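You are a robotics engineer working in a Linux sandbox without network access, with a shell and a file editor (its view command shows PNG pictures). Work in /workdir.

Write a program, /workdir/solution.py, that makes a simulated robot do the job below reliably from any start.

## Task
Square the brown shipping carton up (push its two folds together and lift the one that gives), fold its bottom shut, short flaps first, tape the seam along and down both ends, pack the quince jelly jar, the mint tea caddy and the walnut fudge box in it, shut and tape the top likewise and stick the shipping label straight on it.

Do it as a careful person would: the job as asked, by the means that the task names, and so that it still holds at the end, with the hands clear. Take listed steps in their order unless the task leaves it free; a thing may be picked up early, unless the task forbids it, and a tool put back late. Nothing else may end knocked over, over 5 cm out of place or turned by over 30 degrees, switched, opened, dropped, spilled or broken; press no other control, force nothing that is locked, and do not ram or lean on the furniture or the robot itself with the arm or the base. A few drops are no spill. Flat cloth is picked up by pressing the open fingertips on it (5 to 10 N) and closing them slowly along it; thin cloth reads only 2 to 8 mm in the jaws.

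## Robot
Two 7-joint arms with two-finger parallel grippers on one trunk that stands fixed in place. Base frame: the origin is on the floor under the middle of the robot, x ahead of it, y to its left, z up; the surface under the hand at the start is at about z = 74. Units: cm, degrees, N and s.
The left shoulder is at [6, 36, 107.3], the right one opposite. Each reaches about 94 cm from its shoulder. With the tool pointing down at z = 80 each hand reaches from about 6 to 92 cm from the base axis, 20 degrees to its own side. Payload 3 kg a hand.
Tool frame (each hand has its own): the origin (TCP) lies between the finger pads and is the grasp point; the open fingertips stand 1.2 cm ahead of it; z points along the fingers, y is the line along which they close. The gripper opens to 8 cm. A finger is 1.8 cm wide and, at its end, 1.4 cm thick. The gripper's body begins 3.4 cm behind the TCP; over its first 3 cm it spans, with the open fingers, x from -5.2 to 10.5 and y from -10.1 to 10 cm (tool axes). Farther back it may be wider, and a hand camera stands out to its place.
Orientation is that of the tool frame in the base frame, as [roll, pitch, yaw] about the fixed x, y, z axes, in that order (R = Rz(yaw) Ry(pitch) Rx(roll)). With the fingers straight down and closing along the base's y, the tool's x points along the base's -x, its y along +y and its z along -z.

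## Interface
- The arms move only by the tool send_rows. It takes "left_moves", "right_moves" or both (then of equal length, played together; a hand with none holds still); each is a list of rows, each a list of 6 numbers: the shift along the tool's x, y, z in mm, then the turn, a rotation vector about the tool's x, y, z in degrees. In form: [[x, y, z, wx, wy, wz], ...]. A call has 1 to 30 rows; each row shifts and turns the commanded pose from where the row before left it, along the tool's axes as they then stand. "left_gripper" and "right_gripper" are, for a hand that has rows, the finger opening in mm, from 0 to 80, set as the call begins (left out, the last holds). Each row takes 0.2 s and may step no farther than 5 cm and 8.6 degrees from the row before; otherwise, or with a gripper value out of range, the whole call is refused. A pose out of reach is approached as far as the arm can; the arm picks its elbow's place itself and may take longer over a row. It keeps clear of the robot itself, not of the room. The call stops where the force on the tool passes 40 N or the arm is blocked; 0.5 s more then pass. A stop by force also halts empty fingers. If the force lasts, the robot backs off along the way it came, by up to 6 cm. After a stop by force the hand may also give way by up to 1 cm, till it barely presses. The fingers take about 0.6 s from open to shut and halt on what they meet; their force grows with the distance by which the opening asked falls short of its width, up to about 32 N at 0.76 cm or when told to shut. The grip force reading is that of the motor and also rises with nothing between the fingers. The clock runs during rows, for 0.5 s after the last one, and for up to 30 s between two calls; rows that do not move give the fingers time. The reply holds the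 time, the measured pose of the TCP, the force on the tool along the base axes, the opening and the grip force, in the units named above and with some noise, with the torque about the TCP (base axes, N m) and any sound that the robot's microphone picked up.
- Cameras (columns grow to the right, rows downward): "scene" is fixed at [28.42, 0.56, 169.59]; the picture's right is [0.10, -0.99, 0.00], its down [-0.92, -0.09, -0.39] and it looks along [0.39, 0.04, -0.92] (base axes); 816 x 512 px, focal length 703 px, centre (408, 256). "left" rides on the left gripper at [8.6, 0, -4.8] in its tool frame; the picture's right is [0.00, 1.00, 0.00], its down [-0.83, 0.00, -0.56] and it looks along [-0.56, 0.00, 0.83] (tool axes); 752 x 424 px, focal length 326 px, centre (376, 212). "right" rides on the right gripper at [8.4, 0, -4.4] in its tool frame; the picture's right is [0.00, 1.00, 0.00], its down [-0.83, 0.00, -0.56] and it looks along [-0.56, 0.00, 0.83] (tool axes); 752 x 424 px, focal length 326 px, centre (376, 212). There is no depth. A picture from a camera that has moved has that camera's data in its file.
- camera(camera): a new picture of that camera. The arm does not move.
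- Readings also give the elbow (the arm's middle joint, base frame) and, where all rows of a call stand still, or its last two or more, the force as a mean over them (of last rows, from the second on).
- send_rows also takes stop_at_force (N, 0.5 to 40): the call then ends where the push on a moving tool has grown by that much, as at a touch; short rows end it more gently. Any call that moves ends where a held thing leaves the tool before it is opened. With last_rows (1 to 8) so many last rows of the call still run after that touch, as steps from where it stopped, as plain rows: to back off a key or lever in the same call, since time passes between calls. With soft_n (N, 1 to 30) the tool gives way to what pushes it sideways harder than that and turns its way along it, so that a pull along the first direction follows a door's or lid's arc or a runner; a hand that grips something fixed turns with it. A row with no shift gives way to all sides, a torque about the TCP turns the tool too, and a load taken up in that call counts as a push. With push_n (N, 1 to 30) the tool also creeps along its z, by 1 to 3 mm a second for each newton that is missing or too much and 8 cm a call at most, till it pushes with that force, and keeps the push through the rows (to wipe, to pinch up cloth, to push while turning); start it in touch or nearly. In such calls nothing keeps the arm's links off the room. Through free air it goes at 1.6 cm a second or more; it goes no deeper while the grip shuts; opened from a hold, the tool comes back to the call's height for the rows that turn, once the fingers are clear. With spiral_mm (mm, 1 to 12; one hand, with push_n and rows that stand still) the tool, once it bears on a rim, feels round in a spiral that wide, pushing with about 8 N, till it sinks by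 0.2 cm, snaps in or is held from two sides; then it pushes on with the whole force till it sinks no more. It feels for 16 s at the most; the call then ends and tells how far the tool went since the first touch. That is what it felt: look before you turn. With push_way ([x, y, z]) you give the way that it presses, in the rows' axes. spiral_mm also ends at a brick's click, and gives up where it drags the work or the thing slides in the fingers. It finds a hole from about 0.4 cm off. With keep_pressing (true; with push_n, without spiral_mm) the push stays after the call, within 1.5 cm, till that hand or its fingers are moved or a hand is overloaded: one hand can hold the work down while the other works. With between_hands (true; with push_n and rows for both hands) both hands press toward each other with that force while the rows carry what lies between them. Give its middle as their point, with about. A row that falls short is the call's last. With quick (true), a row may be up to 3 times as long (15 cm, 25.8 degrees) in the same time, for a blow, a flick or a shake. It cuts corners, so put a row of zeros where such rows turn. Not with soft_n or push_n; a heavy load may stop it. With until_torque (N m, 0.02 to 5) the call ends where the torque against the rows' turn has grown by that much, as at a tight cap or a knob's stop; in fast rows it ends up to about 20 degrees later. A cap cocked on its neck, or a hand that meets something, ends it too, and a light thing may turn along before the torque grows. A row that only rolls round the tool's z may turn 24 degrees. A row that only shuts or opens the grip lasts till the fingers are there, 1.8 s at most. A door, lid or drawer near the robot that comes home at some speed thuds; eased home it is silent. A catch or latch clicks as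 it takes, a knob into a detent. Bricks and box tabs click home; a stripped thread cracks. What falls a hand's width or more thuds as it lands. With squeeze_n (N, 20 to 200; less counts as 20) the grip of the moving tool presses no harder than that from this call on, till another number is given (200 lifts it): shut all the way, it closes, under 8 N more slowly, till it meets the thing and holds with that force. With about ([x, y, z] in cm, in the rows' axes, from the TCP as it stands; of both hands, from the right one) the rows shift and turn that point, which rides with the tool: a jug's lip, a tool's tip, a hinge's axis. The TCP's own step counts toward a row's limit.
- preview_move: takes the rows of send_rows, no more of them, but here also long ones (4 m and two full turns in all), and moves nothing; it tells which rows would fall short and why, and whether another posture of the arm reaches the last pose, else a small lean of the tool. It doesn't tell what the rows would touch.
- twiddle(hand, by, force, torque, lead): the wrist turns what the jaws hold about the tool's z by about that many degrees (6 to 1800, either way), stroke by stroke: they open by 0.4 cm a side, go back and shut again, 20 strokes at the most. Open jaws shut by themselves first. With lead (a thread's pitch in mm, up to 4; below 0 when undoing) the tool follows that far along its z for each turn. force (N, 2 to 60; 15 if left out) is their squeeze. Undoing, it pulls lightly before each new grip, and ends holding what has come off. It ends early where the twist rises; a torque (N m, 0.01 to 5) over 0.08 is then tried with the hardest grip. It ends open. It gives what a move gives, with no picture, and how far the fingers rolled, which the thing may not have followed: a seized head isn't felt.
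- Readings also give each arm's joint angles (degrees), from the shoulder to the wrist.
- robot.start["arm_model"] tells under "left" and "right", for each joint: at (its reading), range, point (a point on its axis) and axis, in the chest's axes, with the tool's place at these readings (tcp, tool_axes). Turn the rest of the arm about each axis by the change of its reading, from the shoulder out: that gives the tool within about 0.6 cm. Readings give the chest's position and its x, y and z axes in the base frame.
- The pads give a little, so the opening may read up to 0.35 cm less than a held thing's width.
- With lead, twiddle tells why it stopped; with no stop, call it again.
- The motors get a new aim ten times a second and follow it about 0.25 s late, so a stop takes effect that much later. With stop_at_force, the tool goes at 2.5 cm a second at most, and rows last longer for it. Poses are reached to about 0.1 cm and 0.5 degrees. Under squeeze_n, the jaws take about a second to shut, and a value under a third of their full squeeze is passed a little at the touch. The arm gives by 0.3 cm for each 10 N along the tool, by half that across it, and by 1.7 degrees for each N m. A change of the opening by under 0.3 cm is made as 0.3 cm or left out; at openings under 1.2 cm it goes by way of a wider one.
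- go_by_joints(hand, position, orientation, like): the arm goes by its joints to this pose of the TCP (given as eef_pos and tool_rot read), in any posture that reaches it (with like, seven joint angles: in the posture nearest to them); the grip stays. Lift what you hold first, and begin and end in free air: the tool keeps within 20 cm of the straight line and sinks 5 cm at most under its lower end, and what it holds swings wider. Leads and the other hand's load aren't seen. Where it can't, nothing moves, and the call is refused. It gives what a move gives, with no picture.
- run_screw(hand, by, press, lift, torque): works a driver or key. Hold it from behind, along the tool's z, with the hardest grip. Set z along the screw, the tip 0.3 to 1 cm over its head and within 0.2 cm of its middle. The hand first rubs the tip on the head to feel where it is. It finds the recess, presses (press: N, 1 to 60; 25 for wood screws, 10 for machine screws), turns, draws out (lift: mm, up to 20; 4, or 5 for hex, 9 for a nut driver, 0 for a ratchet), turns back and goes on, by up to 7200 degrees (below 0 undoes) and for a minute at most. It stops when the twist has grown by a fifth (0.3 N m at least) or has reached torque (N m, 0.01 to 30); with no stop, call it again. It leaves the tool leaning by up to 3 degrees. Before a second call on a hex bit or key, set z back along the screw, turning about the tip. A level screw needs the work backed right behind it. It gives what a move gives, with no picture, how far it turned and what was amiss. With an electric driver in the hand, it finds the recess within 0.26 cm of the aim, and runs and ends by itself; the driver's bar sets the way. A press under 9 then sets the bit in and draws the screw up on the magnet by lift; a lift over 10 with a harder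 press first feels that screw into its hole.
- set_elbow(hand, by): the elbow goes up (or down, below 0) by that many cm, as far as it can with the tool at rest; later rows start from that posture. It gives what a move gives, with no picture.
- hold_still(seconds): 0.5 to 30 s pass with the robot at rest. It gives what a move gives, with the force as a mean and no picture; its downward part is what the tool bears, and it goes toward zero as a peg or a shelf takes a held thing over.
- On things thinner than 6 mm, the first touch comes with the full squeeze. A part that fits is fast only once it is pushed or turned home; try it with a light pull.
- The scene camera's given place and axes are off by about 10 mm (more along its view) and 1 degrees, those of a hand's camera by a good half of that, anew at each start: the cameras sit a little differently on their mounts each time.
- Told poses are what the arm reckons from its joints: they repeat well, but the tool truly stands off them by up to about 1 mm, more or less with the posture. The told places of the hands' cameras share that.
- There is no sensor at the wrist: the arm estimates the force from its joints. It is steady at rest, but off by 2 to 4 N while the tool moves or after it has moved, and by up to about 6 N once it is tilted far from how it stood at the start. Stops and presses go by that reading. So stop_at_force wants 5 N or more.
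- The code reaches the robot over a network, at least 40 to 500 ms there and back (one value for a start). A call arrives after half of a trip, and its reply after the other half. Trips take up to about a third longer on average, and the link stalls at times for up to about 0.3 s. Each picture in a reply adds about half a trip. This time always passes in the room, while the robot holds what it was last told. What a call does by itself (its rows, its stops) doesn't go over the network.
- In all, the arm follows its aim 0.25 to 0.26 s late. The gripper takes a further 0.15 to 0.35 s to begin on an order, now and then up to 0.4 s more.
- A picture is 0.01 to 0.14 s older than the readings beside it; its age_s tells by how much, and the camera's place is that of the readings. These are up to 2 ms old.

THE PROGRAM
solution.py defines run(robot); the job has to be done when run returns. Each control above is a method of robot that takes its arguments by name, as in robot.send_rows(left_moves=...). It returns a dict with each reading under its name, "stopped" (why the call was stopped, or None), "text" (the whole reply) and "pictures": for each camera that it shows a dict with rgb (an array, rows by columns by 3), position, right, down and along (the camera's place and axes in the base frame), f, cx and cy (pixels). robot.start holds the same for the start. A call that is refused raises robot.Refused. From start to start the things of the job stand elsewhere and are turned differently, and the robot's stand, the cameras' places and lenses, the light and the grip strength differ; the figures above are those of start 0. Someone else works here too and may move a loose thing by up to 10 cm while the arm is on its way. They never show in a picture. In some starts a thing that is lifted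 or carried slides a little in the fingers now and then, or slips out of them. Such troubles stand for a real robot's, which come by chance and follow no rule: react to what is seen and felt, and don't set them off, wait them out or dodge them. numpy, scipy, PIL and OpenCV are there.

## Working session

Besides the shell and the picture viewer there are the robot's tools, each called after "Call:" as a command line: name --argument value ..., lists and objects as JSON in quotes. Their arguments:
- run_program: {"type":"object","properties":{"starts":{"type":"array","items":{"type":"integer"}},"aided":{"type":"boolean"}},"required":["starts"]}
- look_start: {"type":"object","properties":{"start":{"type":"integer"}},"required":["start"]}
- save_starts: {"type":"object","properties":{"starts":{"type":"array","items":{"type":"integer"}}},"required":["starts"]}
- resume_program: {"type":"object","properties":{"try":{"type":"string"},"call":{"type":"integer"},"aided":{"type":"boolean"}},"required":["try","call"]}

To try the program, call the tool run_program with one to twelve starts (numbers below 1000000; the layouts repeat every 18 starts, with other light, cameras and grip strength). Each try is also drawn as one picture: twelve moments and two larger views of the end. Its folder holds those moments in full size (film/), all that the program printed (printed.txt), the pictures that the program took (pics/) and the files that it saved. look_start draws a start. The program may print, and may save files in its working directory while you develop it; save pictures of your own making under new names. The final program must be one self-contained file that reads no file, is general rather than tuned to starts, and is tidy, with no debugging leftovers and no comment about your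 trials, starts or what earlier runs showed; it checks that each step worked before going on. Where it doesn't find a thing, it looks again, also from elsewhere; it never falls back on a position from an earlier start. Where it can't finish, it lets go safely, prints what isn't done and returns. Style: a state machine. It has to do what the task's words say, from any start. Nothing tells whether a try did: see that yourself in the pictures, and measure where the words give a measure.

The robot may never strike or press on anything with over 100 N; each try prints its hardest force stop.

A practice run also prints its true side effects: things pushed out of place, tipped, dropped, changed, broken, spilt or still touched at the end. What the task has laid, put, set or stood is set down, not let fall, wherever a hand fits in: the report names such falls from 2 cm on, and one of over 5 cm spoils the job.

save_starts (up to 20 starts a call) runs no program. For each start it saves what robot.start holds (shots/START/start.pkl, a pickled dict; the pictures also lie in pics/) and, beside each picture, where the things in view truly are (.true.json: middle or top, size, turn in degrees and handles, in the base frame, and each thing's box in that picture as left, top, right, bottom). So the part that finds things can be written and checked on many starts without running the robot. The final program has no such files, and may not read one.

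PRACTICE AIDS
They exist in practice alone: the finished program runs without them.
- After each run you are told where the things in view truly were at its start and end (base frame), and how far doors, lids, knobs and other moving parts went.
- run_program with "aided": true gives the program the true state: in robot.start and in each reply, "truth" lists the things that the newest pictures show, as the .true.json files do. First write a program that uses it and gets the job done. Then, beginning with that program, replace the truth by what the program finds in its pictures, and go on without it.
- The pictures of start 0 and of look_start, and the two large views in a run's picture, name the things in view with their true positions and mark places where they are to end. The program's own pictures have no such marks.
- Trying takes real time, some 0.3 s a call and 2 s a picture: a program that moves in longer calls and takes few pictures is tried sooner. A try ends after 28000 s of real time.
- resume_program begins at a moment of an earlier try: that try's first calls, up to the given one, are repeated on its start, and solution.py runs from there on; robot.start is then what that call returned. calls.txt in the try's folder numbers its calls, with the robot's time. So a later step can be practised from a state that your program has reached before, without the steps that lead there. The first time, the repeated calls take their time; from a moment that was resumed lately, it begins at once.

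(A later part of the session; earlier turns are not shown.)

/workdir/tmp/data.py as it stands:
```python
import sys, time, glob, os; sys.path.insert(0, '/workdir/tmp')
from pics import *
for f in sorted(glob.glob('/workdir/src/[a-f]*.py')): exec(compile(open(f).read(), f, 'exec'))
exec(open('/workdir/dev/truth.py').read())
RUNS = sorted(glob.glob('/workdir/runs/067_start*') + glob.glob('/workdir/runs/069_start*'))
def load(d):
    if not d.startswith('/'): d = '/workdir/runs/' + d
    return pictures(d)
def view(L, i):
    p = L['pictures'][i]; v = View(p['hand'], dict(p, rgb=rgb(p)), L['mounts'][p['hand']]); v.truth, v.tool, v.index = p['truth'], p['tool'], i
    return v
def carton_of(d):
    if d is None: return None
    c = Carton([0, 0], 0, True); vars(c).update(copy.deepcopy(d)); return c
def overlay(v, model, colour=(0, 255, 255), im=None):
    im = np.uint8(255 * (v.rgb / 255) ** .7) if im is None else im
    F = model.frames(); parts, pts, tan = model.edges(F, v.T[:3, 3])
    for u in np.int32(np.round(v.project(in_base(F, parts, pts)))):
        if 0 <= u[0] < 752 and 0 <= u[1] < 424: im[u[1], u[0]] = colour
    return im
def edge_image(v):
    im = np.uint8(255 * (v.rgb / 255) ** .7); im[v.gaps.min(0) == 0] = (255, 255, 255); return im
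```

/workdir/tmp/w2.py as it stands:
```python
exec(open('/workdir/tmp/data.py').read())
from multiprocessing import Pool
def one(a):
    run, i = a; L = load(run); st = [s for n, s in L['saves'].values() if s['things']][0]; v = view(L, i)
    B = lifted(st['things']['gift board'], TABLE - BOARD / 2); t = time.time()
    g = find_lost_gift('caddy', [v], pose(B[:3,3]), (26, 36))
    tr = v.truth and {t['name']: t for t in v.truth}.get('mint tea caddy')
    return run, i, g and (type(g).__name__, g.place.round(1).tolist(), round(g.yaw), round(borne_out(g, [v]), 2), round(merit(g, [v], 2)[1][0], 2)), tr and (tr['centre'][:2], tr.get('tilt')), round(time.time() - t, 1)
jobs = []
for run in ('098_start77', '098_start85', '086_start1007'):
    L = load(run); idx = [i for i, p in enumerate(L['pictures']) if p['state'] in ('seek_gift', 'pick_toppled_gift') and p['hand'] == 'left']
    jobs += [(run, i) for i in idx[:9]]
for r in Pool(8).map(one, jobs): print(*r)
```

```bash
cd /workdir; sed -n 400,743p src/g_job.py
```

```text
                depth -= PROD * sin(min(sag, 6))
            arms.move(left=prod_pose(12), spin=7, grip=10)
            arms.move(left=prod_pose(depth), step=.3, rest=2, stop_at_force=18)
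            arms.move(left=prod_pose(12), step=2)
        if pushes:
            arms.park('left')
        if sag is None or abs(sag) > 5:
            raise Setback('the gun does not sit straight in the fingers')
        self.sag = sag
        return 'tape'

    def tape(self):
        """Runs one strip up the far end, along the seam and down the near end. Tape that takes hold is heard to rip."""
        arms = self.arms
        self.see_carton('left')
        if not self.stands_at(0, 2):
            return 'return_gun'
        C = self.carton.T
        gun = functools.partial(gun_pose, C, self.sag)
        arms.move(left=seam_hold_pose(C, -8, 16, 35), grip=80)
        arms.move(left=seam_hold_pose(C, -8, 7, 35), step=.6)
        arms.move(left=seam_hold_pose(C, -8, 6.2, 35), step=.3, rest=2, grip=40)
        arms.move(left=seam_hold_pose(C, -8, 4.5, 35), step=.3)
        idle = self.tape_far_end(gun)
        arms.sounds.clear()
        arms.move(left=seam_hold_pose(C, -8, 4.7, 35), step=.3)
        arms.stroke('right', -10.4 * C[:3, 0], -Z, 12.5, idle)
        arms.nudge('left', 4 * Z - 2 * C[:3, 0], step=.6)
        arms.park('left')
        arms.stroke('right', -10.7 * C[:3, 0], -Z, 12.5, idle)
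        self.carton.flaps[0], self.carton.taped[0] = 90, True
        self.ends_taped = self.tape_near_end(gun)
        return 'return_gun'

    def tape_far_end(self, gun):
        """Rolls the tape up the far end and onto the top. Returns the hand's force reading out of touch.

        A weak grip gives before the roller presses hard enough. Where the tape does not take, it is dabbed on.
        """
        arms = self.arms
        arms.sounds.clear()
        for x in (11.7, 11.2, 10.7):
            arms.carry(right=[gun(14.5, 9, -10), gun(14.5, 1.05, -10)])
            for stretches, z in enumerate((1.05, 2.9, 4.7), 1):
                arms.move(right=gun(x, z, -10), step=.3, rest=2)
                for step in (1, 2):
                    if arms.rips() < stretches:
                        arms.move(right=gun(13.2, z, -10), step=.5)
                        arms.move(right=gun(x - .5, z, -10), step=step, rest=2)
            arms.move(right=[gun(12.9, 5.2, -10), gun(12.7, 7.6, -10), gun(10.4, 7.6, -6)], step=.35, spin=1, rest=2)
            if arms.rips() >= 3:
                idle = arms.force('right')
                arms.move(right=gun(10.4, 4.5, -6), step=.2, stop_at_force=6)
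                if arms.rips() >= 3:
                    return idle
        raise Setback('the tape did not take hold on the far end')

    def tape_near_end(self, gun):
        """Rolls the tape down the near end and tears it off. Tells whether it took hold there in one piece."""
        arms, C, before = self.arms, self.carton.T, len(self.arms.sounds)
        arms.nudge('right', 1.2 * Z, step=.4)
        arms.move(right=[gun(-11.2, 6.8, 15), gun(-11.7, 7.1, 32), gun(-12, 7.4, 46), gun(-12.4, 7.3, 60)], step=.6, spin=4)
        arms.move(left=seam_hold_pose(C, 4.7, 13, 6), grip=60)
        arms.move(left=seam_hold_pose(C, 4.7, 6, 6), step=1)
        arms.move(left=seam_hold_pose(C, 4.7, 4.6, 6), step=.3)
        arms.move(right=gun(-14, 6, 65), step=.6, spin=4)
        for force in (8, 11, 14):
            arms.move(right=gun(-13.6, 4.4, 75), step=.6, spin=4, rest=3)
            idle = arms.force('right')
            arms.stroke('right', 0 * Z, C[:3, 0], force, idle, lead_in=9)
            arms.stroke('right', -2.9 * Z, C[:3, 0], force, idle, step=.25, lead_in=0)
            arms.nudge('right', -2 * C[:3, 0], step=.6)
            if len(arms.sounds) > before:
                break
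        arms.nudge('left', 9 * Z, step=2)
        arms.park('left')
        arms.carry(right=[gun(-15, 8, 60), gun(-12, 14, 20)])
        return arms.sounds[:before + 1] == ['rip'] * (before + 1)

    def return_gun(self):
        arms, place = self.arms, self.gun_place
        try:
            arms.carry(right=GUN_CARRY)
        except OutOfReach:
            arms.jump('right', GUN_CARRY, GUN_JOINTS)
        arms.carry(right=[shifted(place, 14 * Z), shifted(place, 3 * Z)])
        arms.move(right=shifted(place, -.6 * Z), step=.3, stop_at_force=9)
        arms.grip('right', 45)
        self.held = self.gun_place = None
        self.things['gun'] = place @ np.linalg.inv(GUN_GRIP)
        arms.nudge('right', 14 * Z, step=2)
        arms.park('right')
        return 'check_tape'

    def check_tape(self):
        carton = self.see_carton()
        carton.taped[0] = carton.taped[0] and is_taped(self.views, carton)
        if not (carton.taped[0] and self.ends_taped):
            return 'fold_long_flaps'
        bottom = self.end == 'bottom'
        self.done.add('taping the ' + self.end)
        return 'tip_over' if bottom else 'take_label'

    # ------------------------------------------------------------ gifts

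    def pick_gift(self):
        arms, name = self.arms, self.due
        if name is None:
            self.done.add('packing the gifts')
            return 'raise_flaps'
        if not self.stands_at(0, 1.5):
            self.shove(self.site)
        berth = BERTHS[name]
        hold = pose(np.add(berth.grip, BOARD * Z), gift_tool(name))

        def grip_of(T):
            return level(T[:3, 3], wrap(yaw_of(T if name == 'fudge' else self.things['gift board']), 180)) @ hold

        grip = grip_of(self.see_thing(name, 'left', lambda T: shifted(grip_of(T), 10 * Z)))
        self.grasp_gift(grip, 10 * berth.width + 16)
        arms.move(left=self.off_wall(lifted(grip, TABLE + 19.5 + berth.grip[2])), step=2)
        return 'put_gift'

    def grasp_gift(self, grip, gape):
        arms, name, berth = self.arms, self.due, BERTHS[self.due]
        if clearance(apply(grip, hand_points(8)), {'wall': self.things['wall']}) < 0:
            raise Setback(f'the {name} is too near the wall')
        arms.move(left=shifted(grip, 4.5 * Z), step=2, grip=gape)
        if arms.move(left=grip, step=.5, stop_at_force=10):
            raise Setback(f'the fingers came down on the {name}')
        for opening in berth.openings:
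            if arms.grip('left', opening, squeeze_n=20) > berth.width - 1 and arms.holds('left', 7.5):
                self.held, self.gift_place = name, grip
                return
        raise Setback(f'the fingers missed the {name}')

    def put_gift(self):
        arms, name = self.arms, self.held
        above, *way = packing_poses(self.see_carton('right').T, name)
        arms.park('right')
        arms.move(left=above, step=2, spin=5)
        arms.move(left=way, step=.5, stop_at_force=12)
        if arms.at('left')[2, 3] > way[-1][2, 3] + 2:
            arms.move(left=lifted(arms.aim['left'], above[2, 3]), step=1.5)
            raise Setback(f'the {name} met something on its way down')
        arms.grip('left', 10 * arms.width('left') + 9)
        self.held = None
        arms.move(left=way[-2::-1] + [above], step=1)
        return 'check_gift'

    def check_gift(self):
        """Looks down into the carton for the gift that is due."""
        name, C = self.due, self.carton.T
        berth = C @ pose([*np.subtract(BERTHS[name].way[-1], BERTHS[name].grip)[:2], 1.5 * CARD - LID - BOARD])
        views = []
        for above in [packing_poses(C, name)[0]] + [C @ pose([x, y, 22], DOWN) for x, y in ((4, -2), (1, 3))]:
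            views += self.look(left=above)
            if find_thing(name, views, berth, 2.5, 20, shaded=True) is not None:
                self.packed.append(name)
                return 'pick_gift'
        return 'seek_gift'

    def searches(self):
        """Yields views, a place and a reach: for the carton's inside, the flap that gifts are carried over, and the table."""
        C, floor = self.carton.T, TABLE - BOARD / 2
        views = [view for y in (-3, 5) for view in self.look(left=C @ pose([-2, y, 26], DOWN))]
        yield views, lifted(C, floor), 9
        yield views, C @ pose([0, WIDTH + FLAP / 2, LONG_HINGE + 1 - BOARD]), 10
        for x, toward in itertools.product((-8, 4), ([4, -22], [16, 0], [4, 22])):
            eye = self.things['gift board'][:2, 3] + [x - self.visit, 0]
            target = [*eye + toward, floor]
            yield self.look(left=sight([*eye, 106], target)), pose(target), (24, 18)

    def seek_gift(self):
        """Looks for a gift that got away."""
        name, C = self.due, self.see_carton().T
        self.arms.park('right')
        found = {}
        for where in self.searches():
            found.update(find_lost_gift(name, *where))
            if max(found.values(), default=0) > .8:
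                break
        if not found:
            raise Setback(f'the {name} is not where it can be seen')
        gift = max(found, key=found.get)
        if (abs(local(C, gift.T[:3, 3])[:2]) < (LENGTH, WIDTH)).all():
            self.packed.append(name)
            return 'pick_gift'
        self.locate(name, gift.T)
        return 'pick_toppled_gift' if isinstance(gift, Toppled) else 'pick_gift'

    def pick_toppled_gift(self):
        """Takes a toppled gift in a way that the hand has room for. The carton makes way if it has to."""
        name, board = self.due, self.things['gift board']
        T = self.see_thing(name, 'left', lambda T: sight([T[0, 3] - 7, board[1, 3], 104], T[:3, 3]), Toppled)
        views = [self.snap('left')]
        seen = {other: find_thing(other, views, self.things[other]) for other in GIFTS if other not in self.packed + [name]}
        others = {other: place for other, place in {**self.things, **dict.fromkeys(GIFTS), **seen}.items() if place is not None}
        yaw, lean, slide = toppled_approach(T, self.carton, others, self.edge)
        if slide.any():
            self.shove(self.carton.place + slide)
            return 'seek_gift'
        grip, self.held_by_lid = T @ toppled_grip(yaw, lean), abs(yaw) < 45 and lean > 0
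        self.reach_out(grip, rolled_joints(grip))
        self.grasp_gift(grip, 80)
        return 'set_gift_down'

    def set_gift_down(self):
        """Stands a toppled gift up beside the gift board. One that is not held by its lid is laid there, to be taken anew."""
        board, grip = self.things['gift board'], self.gift_place
        self.draw_back()
        if self.held_by_lid:
            self.release_gift(righting_pose(board, self.held), RIGHTING_JOINTS)
        else:
            self.release_gift(pose(board[:3, 3] + [4, 17, RADIUS], grip[:3, :3]), rolled_joints(grip))
        return 'seek_gift'

    def release_gift(self, T, like):
        self.reach_out(T, like)
        self.arms.move(left=shifted(T, 3 * Z), step=2)
        self.arms.move(left=shifted(T, -.4 * Z), step=.3, stop_at_force=8)
        self.arms.grip('left', 80)
        self.held = None
        self.arms.move(left=T @ pose(-5 * Z), step=1.5)
        self.draw_back()

    def reach_out(self, T, like):
        """Brings the left hand above a pose, in a posture like the given one."""
        first, *way = detour(self.things['gift board'], T)
        self.arms.jump('left', first, like)
        self.arms.move(left=way, step=2)

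    def draw_back(self):
        """Brings the left hand back from the work, into its easy posture."""
        way = detour(self.things['gift board'], self.arms.aim['left'])
        self.arms.move(left=way[::-1], step=2)
        self.arms.jump('left', pose(way[0][:3, 3], DOWN), EASY_JOINTS['left'])

    # ------------------------------------------------------------ label

    def take_label(self):
        """Pinches the end of the label that stands out from the feeder and peels it off."""
        arms = self.arms
        arms.park('left')
        end = pose([-LABEL[0], 0, LABEL[2]])
        L = self.see_thing('label', 'right', lambda T: T @ end @ pose(14 * Z, DOWN)) @ end
        arms.jump('right', label_pose(L, -3, 14, 52), LABEL_JOINTS)
        arms.move(right=label_pose(L, -2.5, 5, 52), step=1.5, grip=26)
        if arms.move(right=[label_pose(L, x, 0, 52) for x in (-2, 1.5)], step=.5, stop_at_force=12):
            raise Setback('the fingers ran into the label feeder')
        arms.move(right=label_pose(L, 1.6, 1, 52), step=.25, rest=4, grip=0, squeeze_n=200)
        self.held = 'label'
        arms.move(right=[label_pose(L, x, z, 52) for x, z in ((3, 4), (5, 8))], step=.5)
        arms.move(right=label_pose(L, 4, 14, 52), step=1)
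        return 'stick_label'

    def stick_label(self):
        """Lets the label's free end touch down on the right long flap and lays the rest down behind it."""
        arms = self.arms
        F = self.see_carton('left').T @ pose([0, -3.7, LID])
        arms.move(right=label_pose(F, -2.4, 12, 62), step=1.5)
        arms.move(right=[label_pose(F, *at) for at in ((-2.4, 6.5, 62), (-2.6, 5.2, 62), (-3.2, 3.8, 60), (-3.6, 2.6, 54), (-3.8, 2, 48))],
                  step=.4, spin=2)
        arms.grip('right', 12)
        self.held = None
        arms.move(right=[label_pose(F, x, z, 48) for x, z in ((-8, 2), (-10, 5))], step=.3)
        arms.move(right=label_pose(F, -10, 18, 48))
        arms.jump('right', PARK['right'], EASY_JOINTS['right'])
        return 'smooth_label'

    def smooth_label(self):
        arms = self.arms
        carton = self.see_carton()
        label = find_stuck_label(self.views, carton)
        if label is None:
            return 'take_label'
        arms.park('left')
        spots = [label @ pose([x, 0, TIP], DOWN) for x in np.linspace(4.7, -4.7, 7)]
        arms.move(right=shifted(spots[0], 6 * Z), grip=30)
        arms.move(right=shifted(spots[0], Z), step=1)
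        if not arms.nudge('right', -2 * Z, step=.2, stop_at_force=6):
            raise Setback('the fingers did not meet the label')
        touch = arms.aim['right'][2, 3]
        arms.move(right=[lifted(T, touch + z) for T in spots for z in (.9, -.3, -.3, .9)], step=.4)
        arms.nudge('right', 16 * Z, step=3)
        return 'check_label'

    def check_label(self):
        carton = self.see_carton()
        label = find_stuck_label(self.views, carton)
        if label is not None and abs(wrap(yaw_of(label) - carton.yaw, 180)) < 8:
            self.done.add('sticking the label on')
        return None

    # ------------------------------------------------------------ setbacks

    def recover(self, state):
        """Brings the hands up out of the work and names the state to go on with."""
        arms = self.arms
        arms.wait(1)
        carrier = 'left' if self.held in GIFTS else 'right'
        if self.held is None or self.held != 'label' and not arms.holds(carrier):
            self.held = carrier = None
        arms.settle()
        for hand in HANDS:
            if hand != carrier:
                arms.grip(hand, max(30, 10 * arms.width(hand) + 6))
            T = arms.aim[hand] @ pose(-1.5 * Z * (hand != carrier))
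            low = lifted(T, max(T[2, 3], LOW))
            with contextlib.suppress(OutOfReach):
                arms.move(**{hand: [T, low, self.off_wall(low), self.off_wall(lifted(T, max(T[2, 3], 110)))]}, step=1.5)
        arms.park(*(hand for hand in HANDS if hand != carrier))
        return (RESUME_HOLDING if self.held else RESUME_EMPTY).get(state, state)

    def let_go(self):
        """Puts back what a hand still holds and clears the work."""
        if self.held == 'gun':
            self.return_gun()
        elif self.held in GIFTS:
            self.draw_back()
            self.release_gift(self.gift_place, rolled_joints(self.gift_place))
        self.arms.park(*HANDS)


def run(robot):
    job, state, visits, trouble = Job(robot), 'survey', collections.Counter(), None
    while state:
        stage = state, job.end, len(job.packed)
        job.visit = visits[stage]
        visits[stage] += 1
        if job.visit == VISITS:
            break
        try:
            state = getattr(job, state)()
        except Setback as setback:
            trouble = setback
            for attempt in range(3):
                with contextlib.suppress(Setback):
                    state = job.recover(state)
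                    break
    with contextlib.suppress(Setback):
        job.let_go()
    undone = [step for step in STEPS if step not in job.done]
    print(f'Not done: {", ".join(undone)}. Last trouble: {trouble}.' if undone else 'The carton is packed, taped and labelled.')
```

```bash
cd /workdir; cat src/a_geometry.py src/e_arms.py; cat tmp/fx.sh; cat dev/drop2.py; cat dev/watch.py
```

```text
"""Squares, shuts, tapes, packs and labels a shipping carton with two arms. Units: cm, degrees, N."""
import collections
import contextlib
import copy
import functools
import itertools
import math
import re

import cv2
import numpy as np
from scipy.optimize import least_squares
from scipy.spatial.transform import Rotation

# ---------------------------------------------------------------- geometry

X, Y, Z = np.eye(3)
TABLE = 74.0
HANDS = {'left': 1, 'right': -1}


def unit(v):
    v = np.asarray(v, float)
    return v / np.linalg.norm(v)


def sin(degrees):
    return math.sin(math.radians(degrees))


def cos(degrees):
    return math.cos(math.radians(degrees))


def wrap(angle, period=360):
    return (angle + period / 2) % period - period / 2


def turn(axis, degrees):
    x, y, z = axis
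    K = np.array([[0, -z, y], [z, 0, -x], [-y, x, 0]])
    return np.eye(3) + sin(degrees) * K + (1 - cos(degrees)) * K @ K


def axes(z, x):
    """Rotation with the given z axis and its x axis as near as can be to x."""
    z = unit(z)
    x = unit(np.asarray(x, float) - z * np.dot(x, z))
    return np.column_stack([x, np.cross(z, x), z])


def pose(position, R=np.eye(3)):
    T = np.eye(4)
    T[:3, :3], T[:3, 3] = R, position
    return T


def level(position, yaw):
    return pose(position, turn(Z, yaw))


def yaw_of(T):
    return math.degrees(math.atan2(T[1, 0], T[0, 0]))


def apply(T, points):
    return np.asarray(points, float) @ T[:3, :3].T + T[:3, 3]


def local(T, points):
    return (np.asarray(points, float) - T[:3, 3]) @ T[:3, :3]


def in_base(frames, parts, vectors, points=True):
    """Points or directions in the base frame, each given in the frame of its part."""
    return np.einsum('nij,nj->ni', frames[parts, :3, :3], vectors) + points * frames[parts, :3, 3]


def shifted(T, by):
    return pose(T[:3, 3] + np.asarray(by, float), T[:3, :3])


def lifted(T, height):
    return pose([T[0, 3], T[1, 3], height], T[:3, :3])


def placed(R, tool_point, place):
    """Pose with rotation R that puts a point of the tool at a place."""
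    return pose(np.asarray(place, float) - R @ np.asarray(tool_point, float), R)


def blend(A, B, share):
    spin = Rotation.from_matrix(A[:3, :3].T @ B[:3, :3]).as_rotvec()
    return pose(A[:3, 3] + share * (B[:3, 3] - A[:3, 3]), A[:3, :3] @ Rotation.from_rotvec(share * spin).as_matrix())


def apart(A, B):
    """Distance and angle between two poses."""
    angle = Rotation.from_matrix(A[:3, :3].T @ B[:3, :3]).magnitude()
    return float(np.linalg.norm(A[:3, 3] - B[:3, 3])), math.degrees(angle)


def both(make):
    """What make gives for each side (1 is left), by hand."""
    return {hand: make(side) for hand, side in HANDS.items()}


def other_hand(hand):
    return 'right' if hand == 'left' else 'left'


DOWN = axes(-Z, -X)


# ---------------------------------------------------------------- arms

class Setback(Exception):
    """A step did not go as planned."""


class OutOfReach(Setback):
    """An arm stopped short of a pose."""


CAMERA = pose([8.5, 0, -4.6], axes([-.562, 0, .827], Y))
WRIST = -21 * Z
SHOULDER, REACH = (6, 36), 79   # the left shoulder, and how far from it the wrist gets over the table
PARK = both(lambda side: pose([52, 34 * side, 113], DOWN))
EASY_JOINTS = both(lambda side: np.array([-side, -16, 5 * side, 130, side, 62, 3 * side], float))


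def sight(eye, target, heading=None):
    """Tool pose that puts the hand's camera at eye, looking at target."""
    along = unit(np.subtract(target, eye))
    ahead = Z if heading is None else [cos(heading), sin(heading), 1]
    return pose(eye, axes(along, np.cross(ahead, along))) @ np.linalg.inv(CAMERA)


def row(A, B):
    spin = Rotation.from_matrix(A[:3, :3].T @ B[:3, :3]).as_rotvec(degrees=True)
    return [*(10 * local(A, B[:3, 3])).tolist(), *spin.tolist()]


class Arms:
    """The robot's controls, in terms of poses in the base frame."""

    def __init__(self, robot):
        self.robot, self.reading, self.sounds = robot, robot.start, []
        self.settle()

    def at(self, hand):
        R = Rotation.from_euler('xyz', self.reading[hand + '_tool_rot'], degrees=True).as_matrix()
        return pose(self.reading[hand + '_eef_pos'], R)

    def force(self, hand):
        return np.array(self.reading[hand + '_ft_force'])

    def width(self, hand):
        return self.reading[hand + '_grip_width']

    def holds(self, hand, force=3):
        """Whether the fingers press on something thick with at least this force."""
        return self.width(hand) > 1.5 and self.reading[hand + '_gripper_force'] > force

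    def settle(self):
        """Takes the measured poses as the commanded ones, as the robot does after a stop."""
        self.aim = {hand: self.at(hand) for hand in HANDS}

    def call(self, control, **arguments):
        try:
            self.reading = getattr(self.robot, control)(**arguments)
        except self.robot.Refused as refusal:
            self.settle()
            raise Setback(f'a motion was refused ({refusal})')
        self.sounds += re.findall(r'\w+', ' '.join(re.findall(r'heard:(.*)', self.reading['text'])))
        return self.reading['stopped']

    def wait(self, seconds):
        self.call('hold_still', seconds=seconds)

    def picture(self, hand):
        return self.robot.camera(camera=hand)['pictures'][hand]

    def move(self, left=None, right=None, step=4., spin=8., rest=0, grip=None, **options):
        """Takes the hands through a pose or a list of poses each. Tells whether a touch ended the motion."""
        ways = {hand: np.reshape(way, (-1, 4, 4)) for hand, way in zip(HANDS, (left, right)) if way is not None}
        track = {hand: [self.aim[hand]] for hand in ways}
        for goals in zip(*ways.values()):
            legs = [(poses[-1], goal) for poses, goal in zip(track.values(), goals)]
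            count = max(1, math.ceil(np.max([np.divide(apart(*leg), (step, spin)) for leg in legs]) - 1e-6))
            for poses, leg in zip(track.values(), legs):
                poses += [blend(*leg, k / count) for k in range(1, count + 1)]
        rows = {hand: [row(a, b) for a, b in zip(poses, poses[1:])] + [[0.] * 6] * rest for hand, poses in track.items()}
        if grip is not None:
            options.update({hand + '_gripper': float(min(grip, 80)) for hand in ways})
        for first in range(0, max(map(len, rows.values())), 30):
            stopped = self.call('send_rows', **{hand + '_moves': rows[hand][first:first + 30] for hand in ways}, **options)
            if stopped:
                self.settle()
                if 'stop_at_force' in options and 'changed by' in stopped:
                    return True
                raise Setback(stopped)
            self.aim.update({hand: poses[min(first + 30, len(poses) - 1)] for hand, poses in track.items()})
            short = any(np.max(np.divide(apart(self.aim[hand], self.at(hand)), (3.5, 12))) > 1 for hand in ways)
            if short or 'push_n' in options or 'out of reach' in self.reading['text']:
                self.aim.update({hand: self.at(hand) for hand in ways})
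            if short and 'push_n' not in options:
                raise OutOfReach('a pose was out of reach')
        return False

    def carry(self, **options):
        """Moves gently enough for a heavy thing to stay in the fingers."""
        return self.move(step=1.1, spin=3, **options)

    def nudge(self, hand, by, **options):
        return self.move(**{hand: shifted(self.aim[hand], by)}, **options)

    def grip(self, hand, opening, **options):
        """Sets the opening in mm and returns the width between the fingers in cm."""
        self.nudge(hand, [0, 0, 0], grip=opening, rest=5, **options)
        return self.width(hand)

    def stroke(self, hand, by, toward, force, idle, step=.4, lead_in=3):
        """Moves a hand along a surface while it presses toward it. idle is its force reading out of touch."""
        T, push = self.aim[hand], float(np.clip(force - idle @ toward, 1, 30))
        self.move(**{hand: [T] * lead_in + [shifted(T, by)]}, step=step, push_n=push, push_way=(toward @ T[:3, :3]).tolist())

    def rips(self):
        """How often tape was heard to take hold since it last snapped."""
        return list(itertools.takewhile(lambda sound: sound != 'snap', reversed(self.sounds))).count('rip')

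    def jump(self, hand, T, like):
        """Goes to a pose by the joints, into the posture nearest to the given one."""
        angles = Rotation.from_matrix(T[:3, :3]).as_euler('xyz', degrees=True)
        stopped = self.call('go_by_joints', hand=hand, position=T[:3, 3].tolist(), orientation=angles.tolist(),
                            like=[float(q) for q in like])
        self.settle()
        if stopped:
            raise Setback(stopped)

    def twisted(self, hand):
        return abs(self.reading[hand + '_joint angles'] - EASY_JOINTS[hand])[[0, 2, 4]].max() > 55

    def park(self, *hands):
        """Brings hands that are clear of the work to their resting poses, in an untwisted posture."""
        with contextlib.suppress(OutOfReach):
            self.move(**{hand: PARK[hand] for hand in hands}, spin=7, grip=80)
        for hand in hands:
            if abs(self.reading[hand + '_joint angles'] - EASY_JOINTS[hand]).max() > 25:
                self.jump(hand, PARK[hand], EASY_JOINTS[hand])
        self.aim.update({hand: self.at(hand) for hand in hands})
#!/bin/bash
# fx.sh RUN SEED "COUNT" [nth put_gift]
cd /workdir; c=$(grep '== put_gift 0' runs/$1/trace.txt | sed -n "${4:-1}p" | awk '{print $NF}')
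printf "\nSEED = $2; COUNT = $3\n" > dev/seed.py
python3 build.py shadow dev/seed.py dev/drop2.py --until raise_flaps --resume $1 $c; echo call $c


# ---- dev: test fixture, lets gifts go during the lift to exercise the search
import random
RNG = random.Random(SEED); DROPS = collections.defaultdict(int); _put = Job.put_gift
def put_gift(self):
    name, arms, T = self.held, self.arms, self.gift_place
    if DROPS[name] >= COUNT.get(name, 0): return _put(self)
    DROPS[name] += 1
    h, a, tilt = RNG.uniform(7, 18), RNG.uniform(0, 360), RNG.uniform(3, 12)
    arms.move(left=self.off_wall(pose(T[:3, 3] + h * Z, turn([cos(a), sin(a), 0], tilt) @ T[:3, :3])), step=2, spin=4)
    arms.grip('left', 80); arms.wait(3)
    raise Setback('fixture %s h%.0f a%.0f t%.0f' % (name, h, a, tilt))
Job.put_gift = put_gift
VISITS = 14; FAILS = [0]
_seek = Job.seek_gift
def seek_gift(self):
    v = self.look(left=PARK['left']); M = merged(v); M.update({t['name']: t for t in self.arms.robot.camera(camera='scene').get('truth') or []}); NCALL[0] += 1
    t = M.get(TN[self.due]); C = self.carton.T; r = 'FAIL'
    try: r = _seek(self); return r
    except Setback:
        FAILS[0] += 1
        if FAILS[0] < 2: raise
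    finally: print('seek', t and '%s %s (%s) tilt %s yaw %s' % (t['name'][-5:], fmt(t['centre'], 0), fmt(local(C, t['centre'])[:2], 0), t.get('tilt'), t['yaw']), '->', r, len(self.packed))
Job.seek_gift = seek_gift
_ta = toppled_approach
def toppled_approach(*a):
    try: r = _ta(*a)
    except Setback:
        FAILS[0] += 1
        if FAILS[0] > 2: globals()['VISITS'] = JOB[0].visit + 1
        raise
    print('  grip', *r); return r


# ---- dev: watches the held gift in the tool's frame
_c2 = Arms.call
def call(self, control, **a):
    try: return _c2(self, control, **a)
    finally:
        if JOB and JOB[0].held in GIFTS:
            r = self.robot.camera(camera='left'); NCALL[0] += 1
            t = {t['name']: t for t in r.get('truth') or []}.get(TN[JOB[0].held])
            print(NCALL[0], '%.0fs' % self.reading['t'], control[:4], fmt(self.at('left')[:3, 3], 0), 'w%.2f' % self.width('left'), t and (fmt(local(self.at('left'), t['centre']), 2), t.get('tilt')))
Arms.call = call
```

```bash
cd /workdir; cat tmp/ed.py; grep -n "GIFTS =\|AXIS\|RADIUS" src/*.py | head -20; ls runs | tail -15; cat dev/w2.py; grep -n "== \|grip \|seek" runs/107_start91/trace.txt | head -50; cat tmp/w4.py
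```

```text
def edit(p, *pairs):
    p = '/workdir/' + p; s = open(p).read()
    for a, b in pairs:
        assert s.count(a) == 1, (s.count(a), a)
        s = s.replace(a, b)
    open(p, 'w').write(s)
def between(p, a, b, new):
    p = '/workdir/' + p; s = open(p).read(); i = s.index(a); j = s.index(b, i)
    open(p, 'w').write(s[:i] + new + s[j:])
src/c_models.py:9:GIFTS = {'jar': 7.1, 'caddy': 7.5, 'fudge': 4.}  # heights, in the order of packing
src/c_models.py:10:ROUND, RADIUS = ('jar', 'caddy'), 2.65
src/c_models.py:11:AXIS = (BOARD + RADIUS) * Z                      # the middle of a round gift that lies on its side
src/c_models.py:138:        return np.array([[x, RADIUS * sin(a), AXIS[2] + RADIUS * cos(a), 0, cos(a), -sin(a)] for a in angles])
src/c_models.py:144:        x, y, z = local(frames[0], eye) - AXIS
src/f_poses.py:151:    return pose(AXIS + 1.8 * round(cos(yaw)) * X, turn(Z, yaw) @ turn(Y, lean) @ axes(-Z, X))
src/f_poses.py:175:    return level([x, y, TABLE], heading) @ placed(turn(Y, -90), AXIS, [7, 0, GIFTS[name] / 2]) @ toppled_grip(0, 12)
src/g_job.py:614:            self.release_gift(pose(board[:3, 3] + [4, 17, RADIUS], grip[:3, :3]), rolled_joints(grip))
104_start94
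104_start95
104_start96
104_start97
104_start98
104_start99
105_start99
106_start96
107_start91
108_start91
109_start91
110_start91
111_start91
112_start91
113_start91

def seen(self):
    r = self.arms.robot.camera(camera='left'); return {t['name']: t for t in r.get('truth') or []}.get(TN[self.due])
def sit(self):
    t = seen(self)
    return 'w%.2f %s' % (self.arms.width('left'), t and fmt(local(self.arms.at('left'), t['centre']), 2))
def set_gift_down(self):
    arms = self.arms; arms.grip('left', 80); arms.nudge('left', 8 * Z, step=2); t = seen(self); print(t['size'], t['yaw'])
    for off, dz, yaw in TRIALS:
        arms.wait(2); t = seen(self)
        if not t: break
        a = t['yaw'] + 90; a = -87 + wrap(a + 87, 180) if t['tilt'] > 60 else None
        a = -87 + wrap(t['yaw'] + TWIST + 87, 180)
        grip = level([*t['centre'][:2], TABLE - BOARD + dz], a) @ pose(AXIS + off * X, turn(Z, yaw) @ turn(Y, 12) @ axes(-Z, X))
        out = ['off %.1f dz %.1f yaw %d (%d)' % (off, dz, yaw, a)]
        try:
            arms.move(left=shifted(grip, 6 * Z), step=2, grip=80); arms.move(left=grip, step=.5, stop_at_force=10); arms.grip('left', 0, squeeze_n=20); out.append(sit(self))
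            for k in range(2):
                arms.move(left=[shifted(grip, d) for d in [(0, 0, 2), (0, 6, 2), (0, 6, 4), (-6, 6, 2), (0, 0, 4), (0, 0, 2)] * 2], step=2)
            out.append(sit(self)); arms.move(left=grip, step=.4, stop_at_force=8)
        except Setback as e: out.append(str(e)[:60])
        print(*out, sep=' | '); arms.grip('left', 80); arms.nudge('left', 8 * Z, step=2)
TWIST = -90
TRIALS = [(off, dz, yaw) for _ in range(2) for off, dz, yaw in ((2.4, 0, 0), (1.8, 0, 0), (1., 0, 0), (0, 0, 0), (1.8, -.6, 0), (1.8, 0, -25), (-2, 0, 0))]
Job.set_gift_down = set_gift_down
Job.let_go = lambda self: None
5:== recover 0 after call 225
13:== seek_gift 0 after call 234
16: #238 632s seek_gift:1587  R 52.0,-34.0,113.0 F-2,2,0 w8.00/0 q18,-18,-14,129,-4,69,6 e-39 
41:== pick_toppled_gift 0 after call 254
55:== set_gift_down 0 after call 268
67:== seek_gift 1 after call 281
70: #285 731s seek_gift:1587  R 52.0,-34.1,113.0 F0,4,1 w8.00/0 q16,-18,-12,128,-4,69,6 e-38 
95:== pick_toppled_gift 1 after call 301
104:== set_gift_down 1 after call 309
110:== recover 1 after call 313
118:== seek_gift 2 after call 322
121: #326 816s seek_gift:1587  R 51.9,-34.0,113.0 F1,3,-0 w8.00/0 q15,-18,-11,129,-4,69,5 e-38 
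146:== pick_toppled_gift 2 after call 342
155:== set_gift_down 2 after call 350
158:== recover 2 after call 351
166:== seek_gift 3 after call 360
169: #364 890s seek_gift:1587  R 52.0,-34.0,112.9 F-0,2,-0 w8.00/0 q13,-18,-10,129,-3,68,5 e-38 
182:== pick_gift 0 after call 372
192:== recover 1 after call 381
200:== seek_gift 4 after call 390
203: #394 944s seek_gift:1587  R 52.0,-34.0,113.0 F-0,3,1 w8.00/0 q14,-18,-11,129,-3,68,5 e-38 
228:!! SETBACK seek_gift the caddy is not where it can be seen
229:== recover 4 after call 410
237:== seek_gift 5 after call 419
240: #423 995s seek_gift:1587  R 52.0,-34.0,113.0 F1,2,-1 w8.00/0 q13,-18,-10,129,-3,69,5 e-38 
265:!! SETBACK seek_gift the caddy is not where it can be seen
exec(open('/workdir/tmp/data.py').read())
class Setback(Exception): pass
run = sys.argv[1]; L = load(run); name, st = [s for k, s in sorted(L['saves'].items()) if s[0] == 'put_gift'][0]
things = {k: v for k, v in st['things'].items() if k not in ('jar', 'caddy')}; things['wall'] = find_edge([view(L, i) for i in range(8)], [78, 85, 74.], -Y)
c = carton_of(st['carton']); print(c.place, st['edge'], things['gift board'][:2, 3], things['wall'][1, 3])
def t(x, y, yaw):
    try: a, l, s = toppled_approach(level([x, y, TABLE - BOARD], yaw), c, things, st['edge']); return '%4d%s%s' % (a, '+-'[l < 0], ('%.0f/%.0f' % tuple(-s) if s.any() else '').ljust(5))
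    except Setback: return '    X     '
print(t(79.2, 1.3, 152))
side = things['wall'][1, 3]; cy = c.place[1]
for x, y in [(68, side - 2), (68, side - 5), (82, side - 4), (88, 35), (60, cy + 12), (68, cy + 12), (65, cy + 17), (79, cy + 13), (82, cy + 5)]:
    print('%.0f,%.0f' % (x, y), *[t(x, y, a) for a in range(0, 360, 45)], flush=True)
```

```bash
cd /workdir; cat src/c_models.py
```

```text
# ---------------------------------------------------------------- the things of the job

LENGTH, WIDTH, CARD, FLAP = 11., 7.5, .35, 7.6   # half inner length, half inner width, thickness, flap depth
SHORT_HINGE, LONG_HINGE, LID = 4.7, 5.1, 5.3     # heights over the middle of the walls
FLAT = 2.                                        # angle between the walls of the flat carton
BOARD = 1.2
GIFTS = {'jar': 7.1, 'caddy': 7.5, 'fudge': 4.}  # heights, in the order of packing
ROUND, RADIUS = ('jar', 'caddy'), 2.65
AXIS = (BOARD + RADIUS) * Z                      # the middle of a round gift that lies on its side
BOARDS = {'gift board': tuple(GIFTS), 'mailing board': ('gun', 'label')}
LABEL = np.array([5.7, 3.8, 8.7])                # half length, half width, height on the feeder

# Room that each thing takes up, as ranges of x, y and z in its own frame, whose origin is on the table.
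BULK = {
    'mailing board': [((-16.5, 16.5), (-13.75, 13.75), (-2, BOARD))],
    'gift board': [((-14.5, 14.5), (-5, 5), (-2, BOARD))],
    'label': [((-3.3, 8.5), (-6, 6), (0, 8.7)), ((-5.7, 0), (-3.8, 3.8), (8, 8.8))],
    'gun': [((-15.3, 0), (-2.7, -.7), (0, 5.6)), ((-1.7, 9.3), (-2, 4), (0, 7)), ((1, 6.6), (-4.6, 6.5), (0, 7)),
            ((9, 15.4), (-6.3, 0), (0, 7))],
    'jar': [((-2.7, 2.7), (-2.7, 2.7), (0, 8.3))],
    'caddy': [((-2.6, 2.6), (-2.6, 2.6), (0, 8.7))],
    'fudge': [((-2.3, 2.3), (-3.75, 3.75), (0, 5.2))],
    'open carton': [((-12, 12), (-8.5, 8.5), (0, 18)), ((-12, 12), (-16, 16), (9.5, 13.5))],
    'wall': [((-60, 60), (2.6, 50), (0, 100))],   # from the mat's left edge
}


def lattice(*ranges):
    """Points about a centimetre apart that fill a box."""
    return np.array(list(itertools.product(*(np.linspace(a, b, 2 + int((b - a) / 1.3)) for a, b in ranges))))


def hand_points(opening):
    fingers = [lattice((-.9, .9), sorted(side * np.array([opening / 2, opening / 2 + thick])), height)
               for side in (1, -1) for thick, height in ((1.4, (0, 1.2)), (2.6, (-3.4, -1)))]
    return np.vstack(fingers + [lattice((-2.1, 2.9), (-10.1, 10.1), (-6, -3.4)), lattice((-5.2, -2.1), (-3, 3), (-7, -5.5)),
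                                lattice((2.9, 10.9), (-2.6, 2.6), (-6, -4.6))])


def clearance(points, things):
    """Least distance from the points to any of the things; below zero inside one."""
    least = math.inf
    for name, T in things.items():
        p = local(T, points)
        for box in np.array(BULK[name]):
            out = abs(p - box.mean(1)) - np.diff(box)[:, 0] / 2
            least = min(least, (np.linalg.norm(np.maximum(out, 0), axis=1) + np.minimum(out.max(1), 0)).min())
    return least


def rectangle(x, y, z, count=60):
    """Points and tangents along a level rectangle."""
    corners = np.array([(x[0], y[0], z), (x[1], y[0], z), (x[1], y[1], z), (x[0], y[1], z)])
    sides = np.roll(corners, -1, 0) - corners
    counts = np.ceil(count * abs(sides).sum(1) / abs(sides).sum())
    return np.array([[*(corner + side * (k + .5) / n), *unit(side)] for corner, side, n in zip(corners, sides, counts) for k in np.arange(n)])


def ring(x, y, z, radius):
    return np.array([[x + radius * cos(a), y + radius * sin(a), z, -sin(a), cos(a), 0] for a in range(0, 360, 10)])


# The outline of each thing's top, and the part of the top that has its colour.
TOPS = {
    'mailing board': (rectangle((-16.5, 16.5), (-13.75, 13.75), BOARD), lattice((-15, 15), (-12, 12), (BOARD, BOARD))[::26]),
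    'gift board': (rectangle((-14.5, 14.5), (-5, 5), BOARD), lattice((-13.5, 13.5), (-4, 4), (BOARD, BOARD))[::10]),
    'label': (rectangle((-5.8, 5.8), (-3.85, 3.85), 8.8), lattice((-5, 5), (-3.2, 3.2), (8.7, 8.7))[::6]),
    'gun': (np.vstack([rectangle((-15.3, -2.3), (-2.7, -.7), 5.4, 40), ring(3.8, .95, 6.6, 3.75), ring(3.8, .95, 6.6, 5.5)]),
            lattice((-14.5, -3), (-1.7, -1.7), (5.6, 5.6))[::4]),
    'jar': (ring(0, 0, 8.25, 2.6), ring(0, 0, 8.3, 1.7)[::4, :3]),
    'caddy': (ring(0, 0, 8.6, 2.58), ring(0, 0, 8.7, 1.7)[::4, :3]),
    'fudge': (rectangle((-2.3, 2.3), (-3.75, 3.75), 5.2, 40), lattice((-1.7, 1.7), (-3, 3), (5.2, 5.2))[::4]),
}


def plate_rims(halves):
    """Points along the rims of plates: the plate of each, its place and tangent there, and the two faces that meet at it."""
    rims = []
    for part, half in enumerate(halves):
        for along, a, b in itertools.product((0, 1), (1, -1), (1, -1)):
            tangent, faces = np.eye(3)[along], a * np.eye(3)[1 - along] + b * Z
            if part < 4 or faces[1] >= 0:
                rims += [(part, faces * half + at * tangent, tangent, faces)
                         for at in np.linspace(.6 - half[along], half[along] - .6, round(2 * half[along]))]
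    return [np.array(column) for column in zip(*rims)]


class Model:
    """Something that stands at a place, turned by a yaw, and is made of parts that each have a frame."""
    colour_weight = .12

    def changed(self, **changes):
        other = copy.deepcopy(self)
        vars(other).update(changes)
        return other

    def nudged(self, by):
        return self.changed(place=self.place + by[:2], yaw=wrap(self.yaw + by[2]))


class Thing(Model):
    """A rigid thing that stands level, known by its top."""

    def __init__(self, name, T):
        self.name, self.place, self.height, self.yaw = name, T[:2, 3], T[2, 3], yaw_of(T)
        self.slack = np.array([3, 3, 10. * (name not in ROUND)])
        if name in ROUND:
            self.colour_weight = .3

    @property
    def T(self):
        return level([*self.place, self.height], self.yaw)

    def frames(self):
        return self.T[None]

    def faces(self, frames):
        return apply(frames[0], TOPS[self.name][1])

    def edges(self, frames, eye, depth=1):
        outline = TOPS[self.name][0]
        return np.zeros(len(outline), int), outline[:, :3], outline[:, 3:]


class Toppled(Thing):
    """A round gift on its side, with its lid toward the x of its frame."""
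    BANDS = {'jar': 2.9, 'caddy': 1.7}   # where it has the colour of its top, however it has rolled

    def __init__(self, name, T):
        super().__init__(name, T)
        self.slack[2] = 10

    @staticmethod
    def hoop(x, angles):
        """Points and tangents round the gift, at angles from its upper side."""
        return np.array([[x, RADIUS * sin(a), AXIS[2] + RADIUS * cos(a), 0, cos(a), -sin(a)] for a in angles])

    def faces(self, frames):
        return apply(frames[0], self.hoop(self.BANDS[self.name], range(-40, 41, 10))[:, :3])

    def edges(self, frames, eye, depth=1):
        x, y, z = local(frames[0], eye) - AXIS
        facing, half = math.degrees(math.atan2(y, z)), GIFTS[self.name] / 2
        sides = [[at, *point[1:3], *X] for point in self.hoop(0, (facing - 85, facing + 85)) for at in np.linspace(.7 - half, half - .7, 12)]
        ends = [self.hoop(end * half, facing + 180 * (end * x > half) + np.linspace(-65, 65, 10)) for end in (1, -1)]
        outline = np.vstack([sides, *ends])
        return np.zeros(len(outline), int), outline[:, :3], outline[:, 3:]


class Carton(Model):
    """The carton as four walls and eight flaps.

    In its frame, x runs along the seam and z toward the end that is being worked on. That end is up when the
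    carton stands and faces the robot when it lies on a short wall. Flaps are listed for that end and then the
    other, each as +x, +y, -x, -y, in degrees folded inward. skew is the angle between the walls.
    """
    name = 'card'
    WALLS = np.array([(WIDTH, SHORT_HINGE, CARD / 2), (LENGTH, LONG_HINGE, CARD / 2)] * 2)
    HALVES = np.vstack([WALLS] + [WALLS * [1, 0, 1] + [-.3, FLAP / 2, 0]] * 2)
    RIMS = plate_rims(HALVES)

    def __init__(self, place, yaw, lying, skew=90.):
        self.place, self.yaw, self.lying, self.skew = np.array(place[:2], float), yaw, lying, skew
        self.flaps = np.zeros((2, 4))
        self.taped = [False, False]

    @property
    def foot(self):
        return LID if self.taped[1] else LONG_HINGE + FLAP

    @property
    def T(self):
        if not self.lying:
            return level([*self.place, TABLE + self.foot], self.yaw)
        R = turn(Z, self.yaw) @ turn(Y, -90) @ turn(Z, 90 - self.skew)
        return pose([*self.place, TABLE + CARD + LENGTH * sin(self.skew)], R)

    @property
    def slack(self):
        """How freely place, yaw, skew and the upper flaps may be fitted."""
        return np.array([3, 3, 10, 10 * (self.skew > 10)] + [0 if self.lying or self.taped[0] else 5] * 4)

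    def nudged(self, by):
        other = super().nudged(by)
        other.skew += by[3]
        other.flaps[0] += by[4:]
        return other

    def frames(self):
        """Frames of the walls and of the flaps, with x along the plate and z across its thickness."""
        short = np.array([cos(self.skew), sin(self.skew), 0])
        along = np.array([short, -X, -short, X])
        out = np.cross(along, Z)
        middles = np.array([LENGTH * X, WIDTH * short, -LENGTH * X, -WIDTH * short]) + CARD / 2 * out
        frames = np.tile(np.eye(4), (3, 4, 1, 1))
        frames[:, :, :3, 0], frames[0, :, :3, 1], frames[0, :, :3, 3] = along, Z, middles
        for flaps, end, angles in zip(frames[1:], (Z, -Z), np.radians(self.flaps)[..., None]):
            flaps[:, :3, 1] = end * np.cos(angles) - out * np.sin(angles)
            flaps[:, :3, 3] = middles + self.WALLS[:, 1:2] * end + FLAP / 2 * flaps[:, :3, 1]
        frames[..., :3, 2] = np.cross(frames[..., :3, 0], frames[..., :3, 1])
        return self.T @ frames.reshape(-1, 4, 4)

    def faces(self, frames):
        spots = self.HALVES[:, None] * [(a, b, 0) for a in (-.75, 0, .75) for b in (-.6, .6)]
        return (spots @ frames[:, :3, :3].swapaxes(1, 2) + frames[:, None, :3, 3]).reshape(-1, 3)

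    def edges(self, frames, eye, depth=1):
        """The points that outline a plate as seen from eye and that no other plate hides, or with more depth, backs."""
        parts, points, tangents, faces = self.RIMS
        eyes = np.einsum('ni,nij->nj', eye - frames[:, :3, 3], frames[:, :3, :3])
        outline = (faces * eyes[parts] > self.HALVES[parts]).sum(1) == 1
        parts, points, tangents = parts[outline], points[outline], tangents[outline]
        rays = (in_base(frames, parts, points) - eye) @ frames[:, :3, :3] + 1e-9
        a, b = ((side * self.HALVES - eyes)[:, None] / rays for side in (1, -1))
        hits = np.minimum(a, b).max(2) < np.minimum(np.maximum(a, b).min(2), depth)
        hinged = np.where((parts < 4) & (tangents[:, 0] > 0), parts + np.where(points[:, 1] > 0, 4, 8), parts)
        hits[[parts, hinged], np.arange(len(parts))] = False
        seen = ~hits.any(0)
        return parts[seen], points[seen], tangents[seen]

    def flipped(self):
        """The carton with its other end as the one that is being worked on."""
        return self.changed(skew=180 - self.skew, flaps=self.flaps[::-1, [2, 1, 0, 3]], taped=self.taped[::-1])

    def postures(self):
        """The ways in which the carton may have come to rest if a step went wrong."""
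        standing = self.changed(lying=False, skew=90., taped=[False, self.taped[1]])
        ways = [standing, standing.changed(lying=True, yaw=0)]
        if self.taped[1]:
            return ways + [standing.flipped()]
        return ways + [Carton(self.place, 0, True, FLAT)]

    def facing(self, yaw):
        """The standing carton, described from whichever of its two ends brings its yaw nearer to this one."""
        if abs(wrap(self.yaw - yaw)) <= 90:
            return self
        return self.changed(yaw=wrap(self.yaw + 180), flaps=np.roll(self.flaps, 2, 1))

    def grounded(self, T, gap=0):
        """Pose T of the carton, moved up or down to leave this gap to the table."""
        ends = [LID if taped else LONG_HINGE + FLAP for taped in self.taped]
        corners = list(itertools.product((-LENGTH - CARD, LENGTH + CARD), (-WIDTH - CARD, WIDTH + CARD), (ends[0], -ends[1])))
        return shifted(T, Z * (TABLE + gap - apply(T, corners)[:, 2].min()))
```

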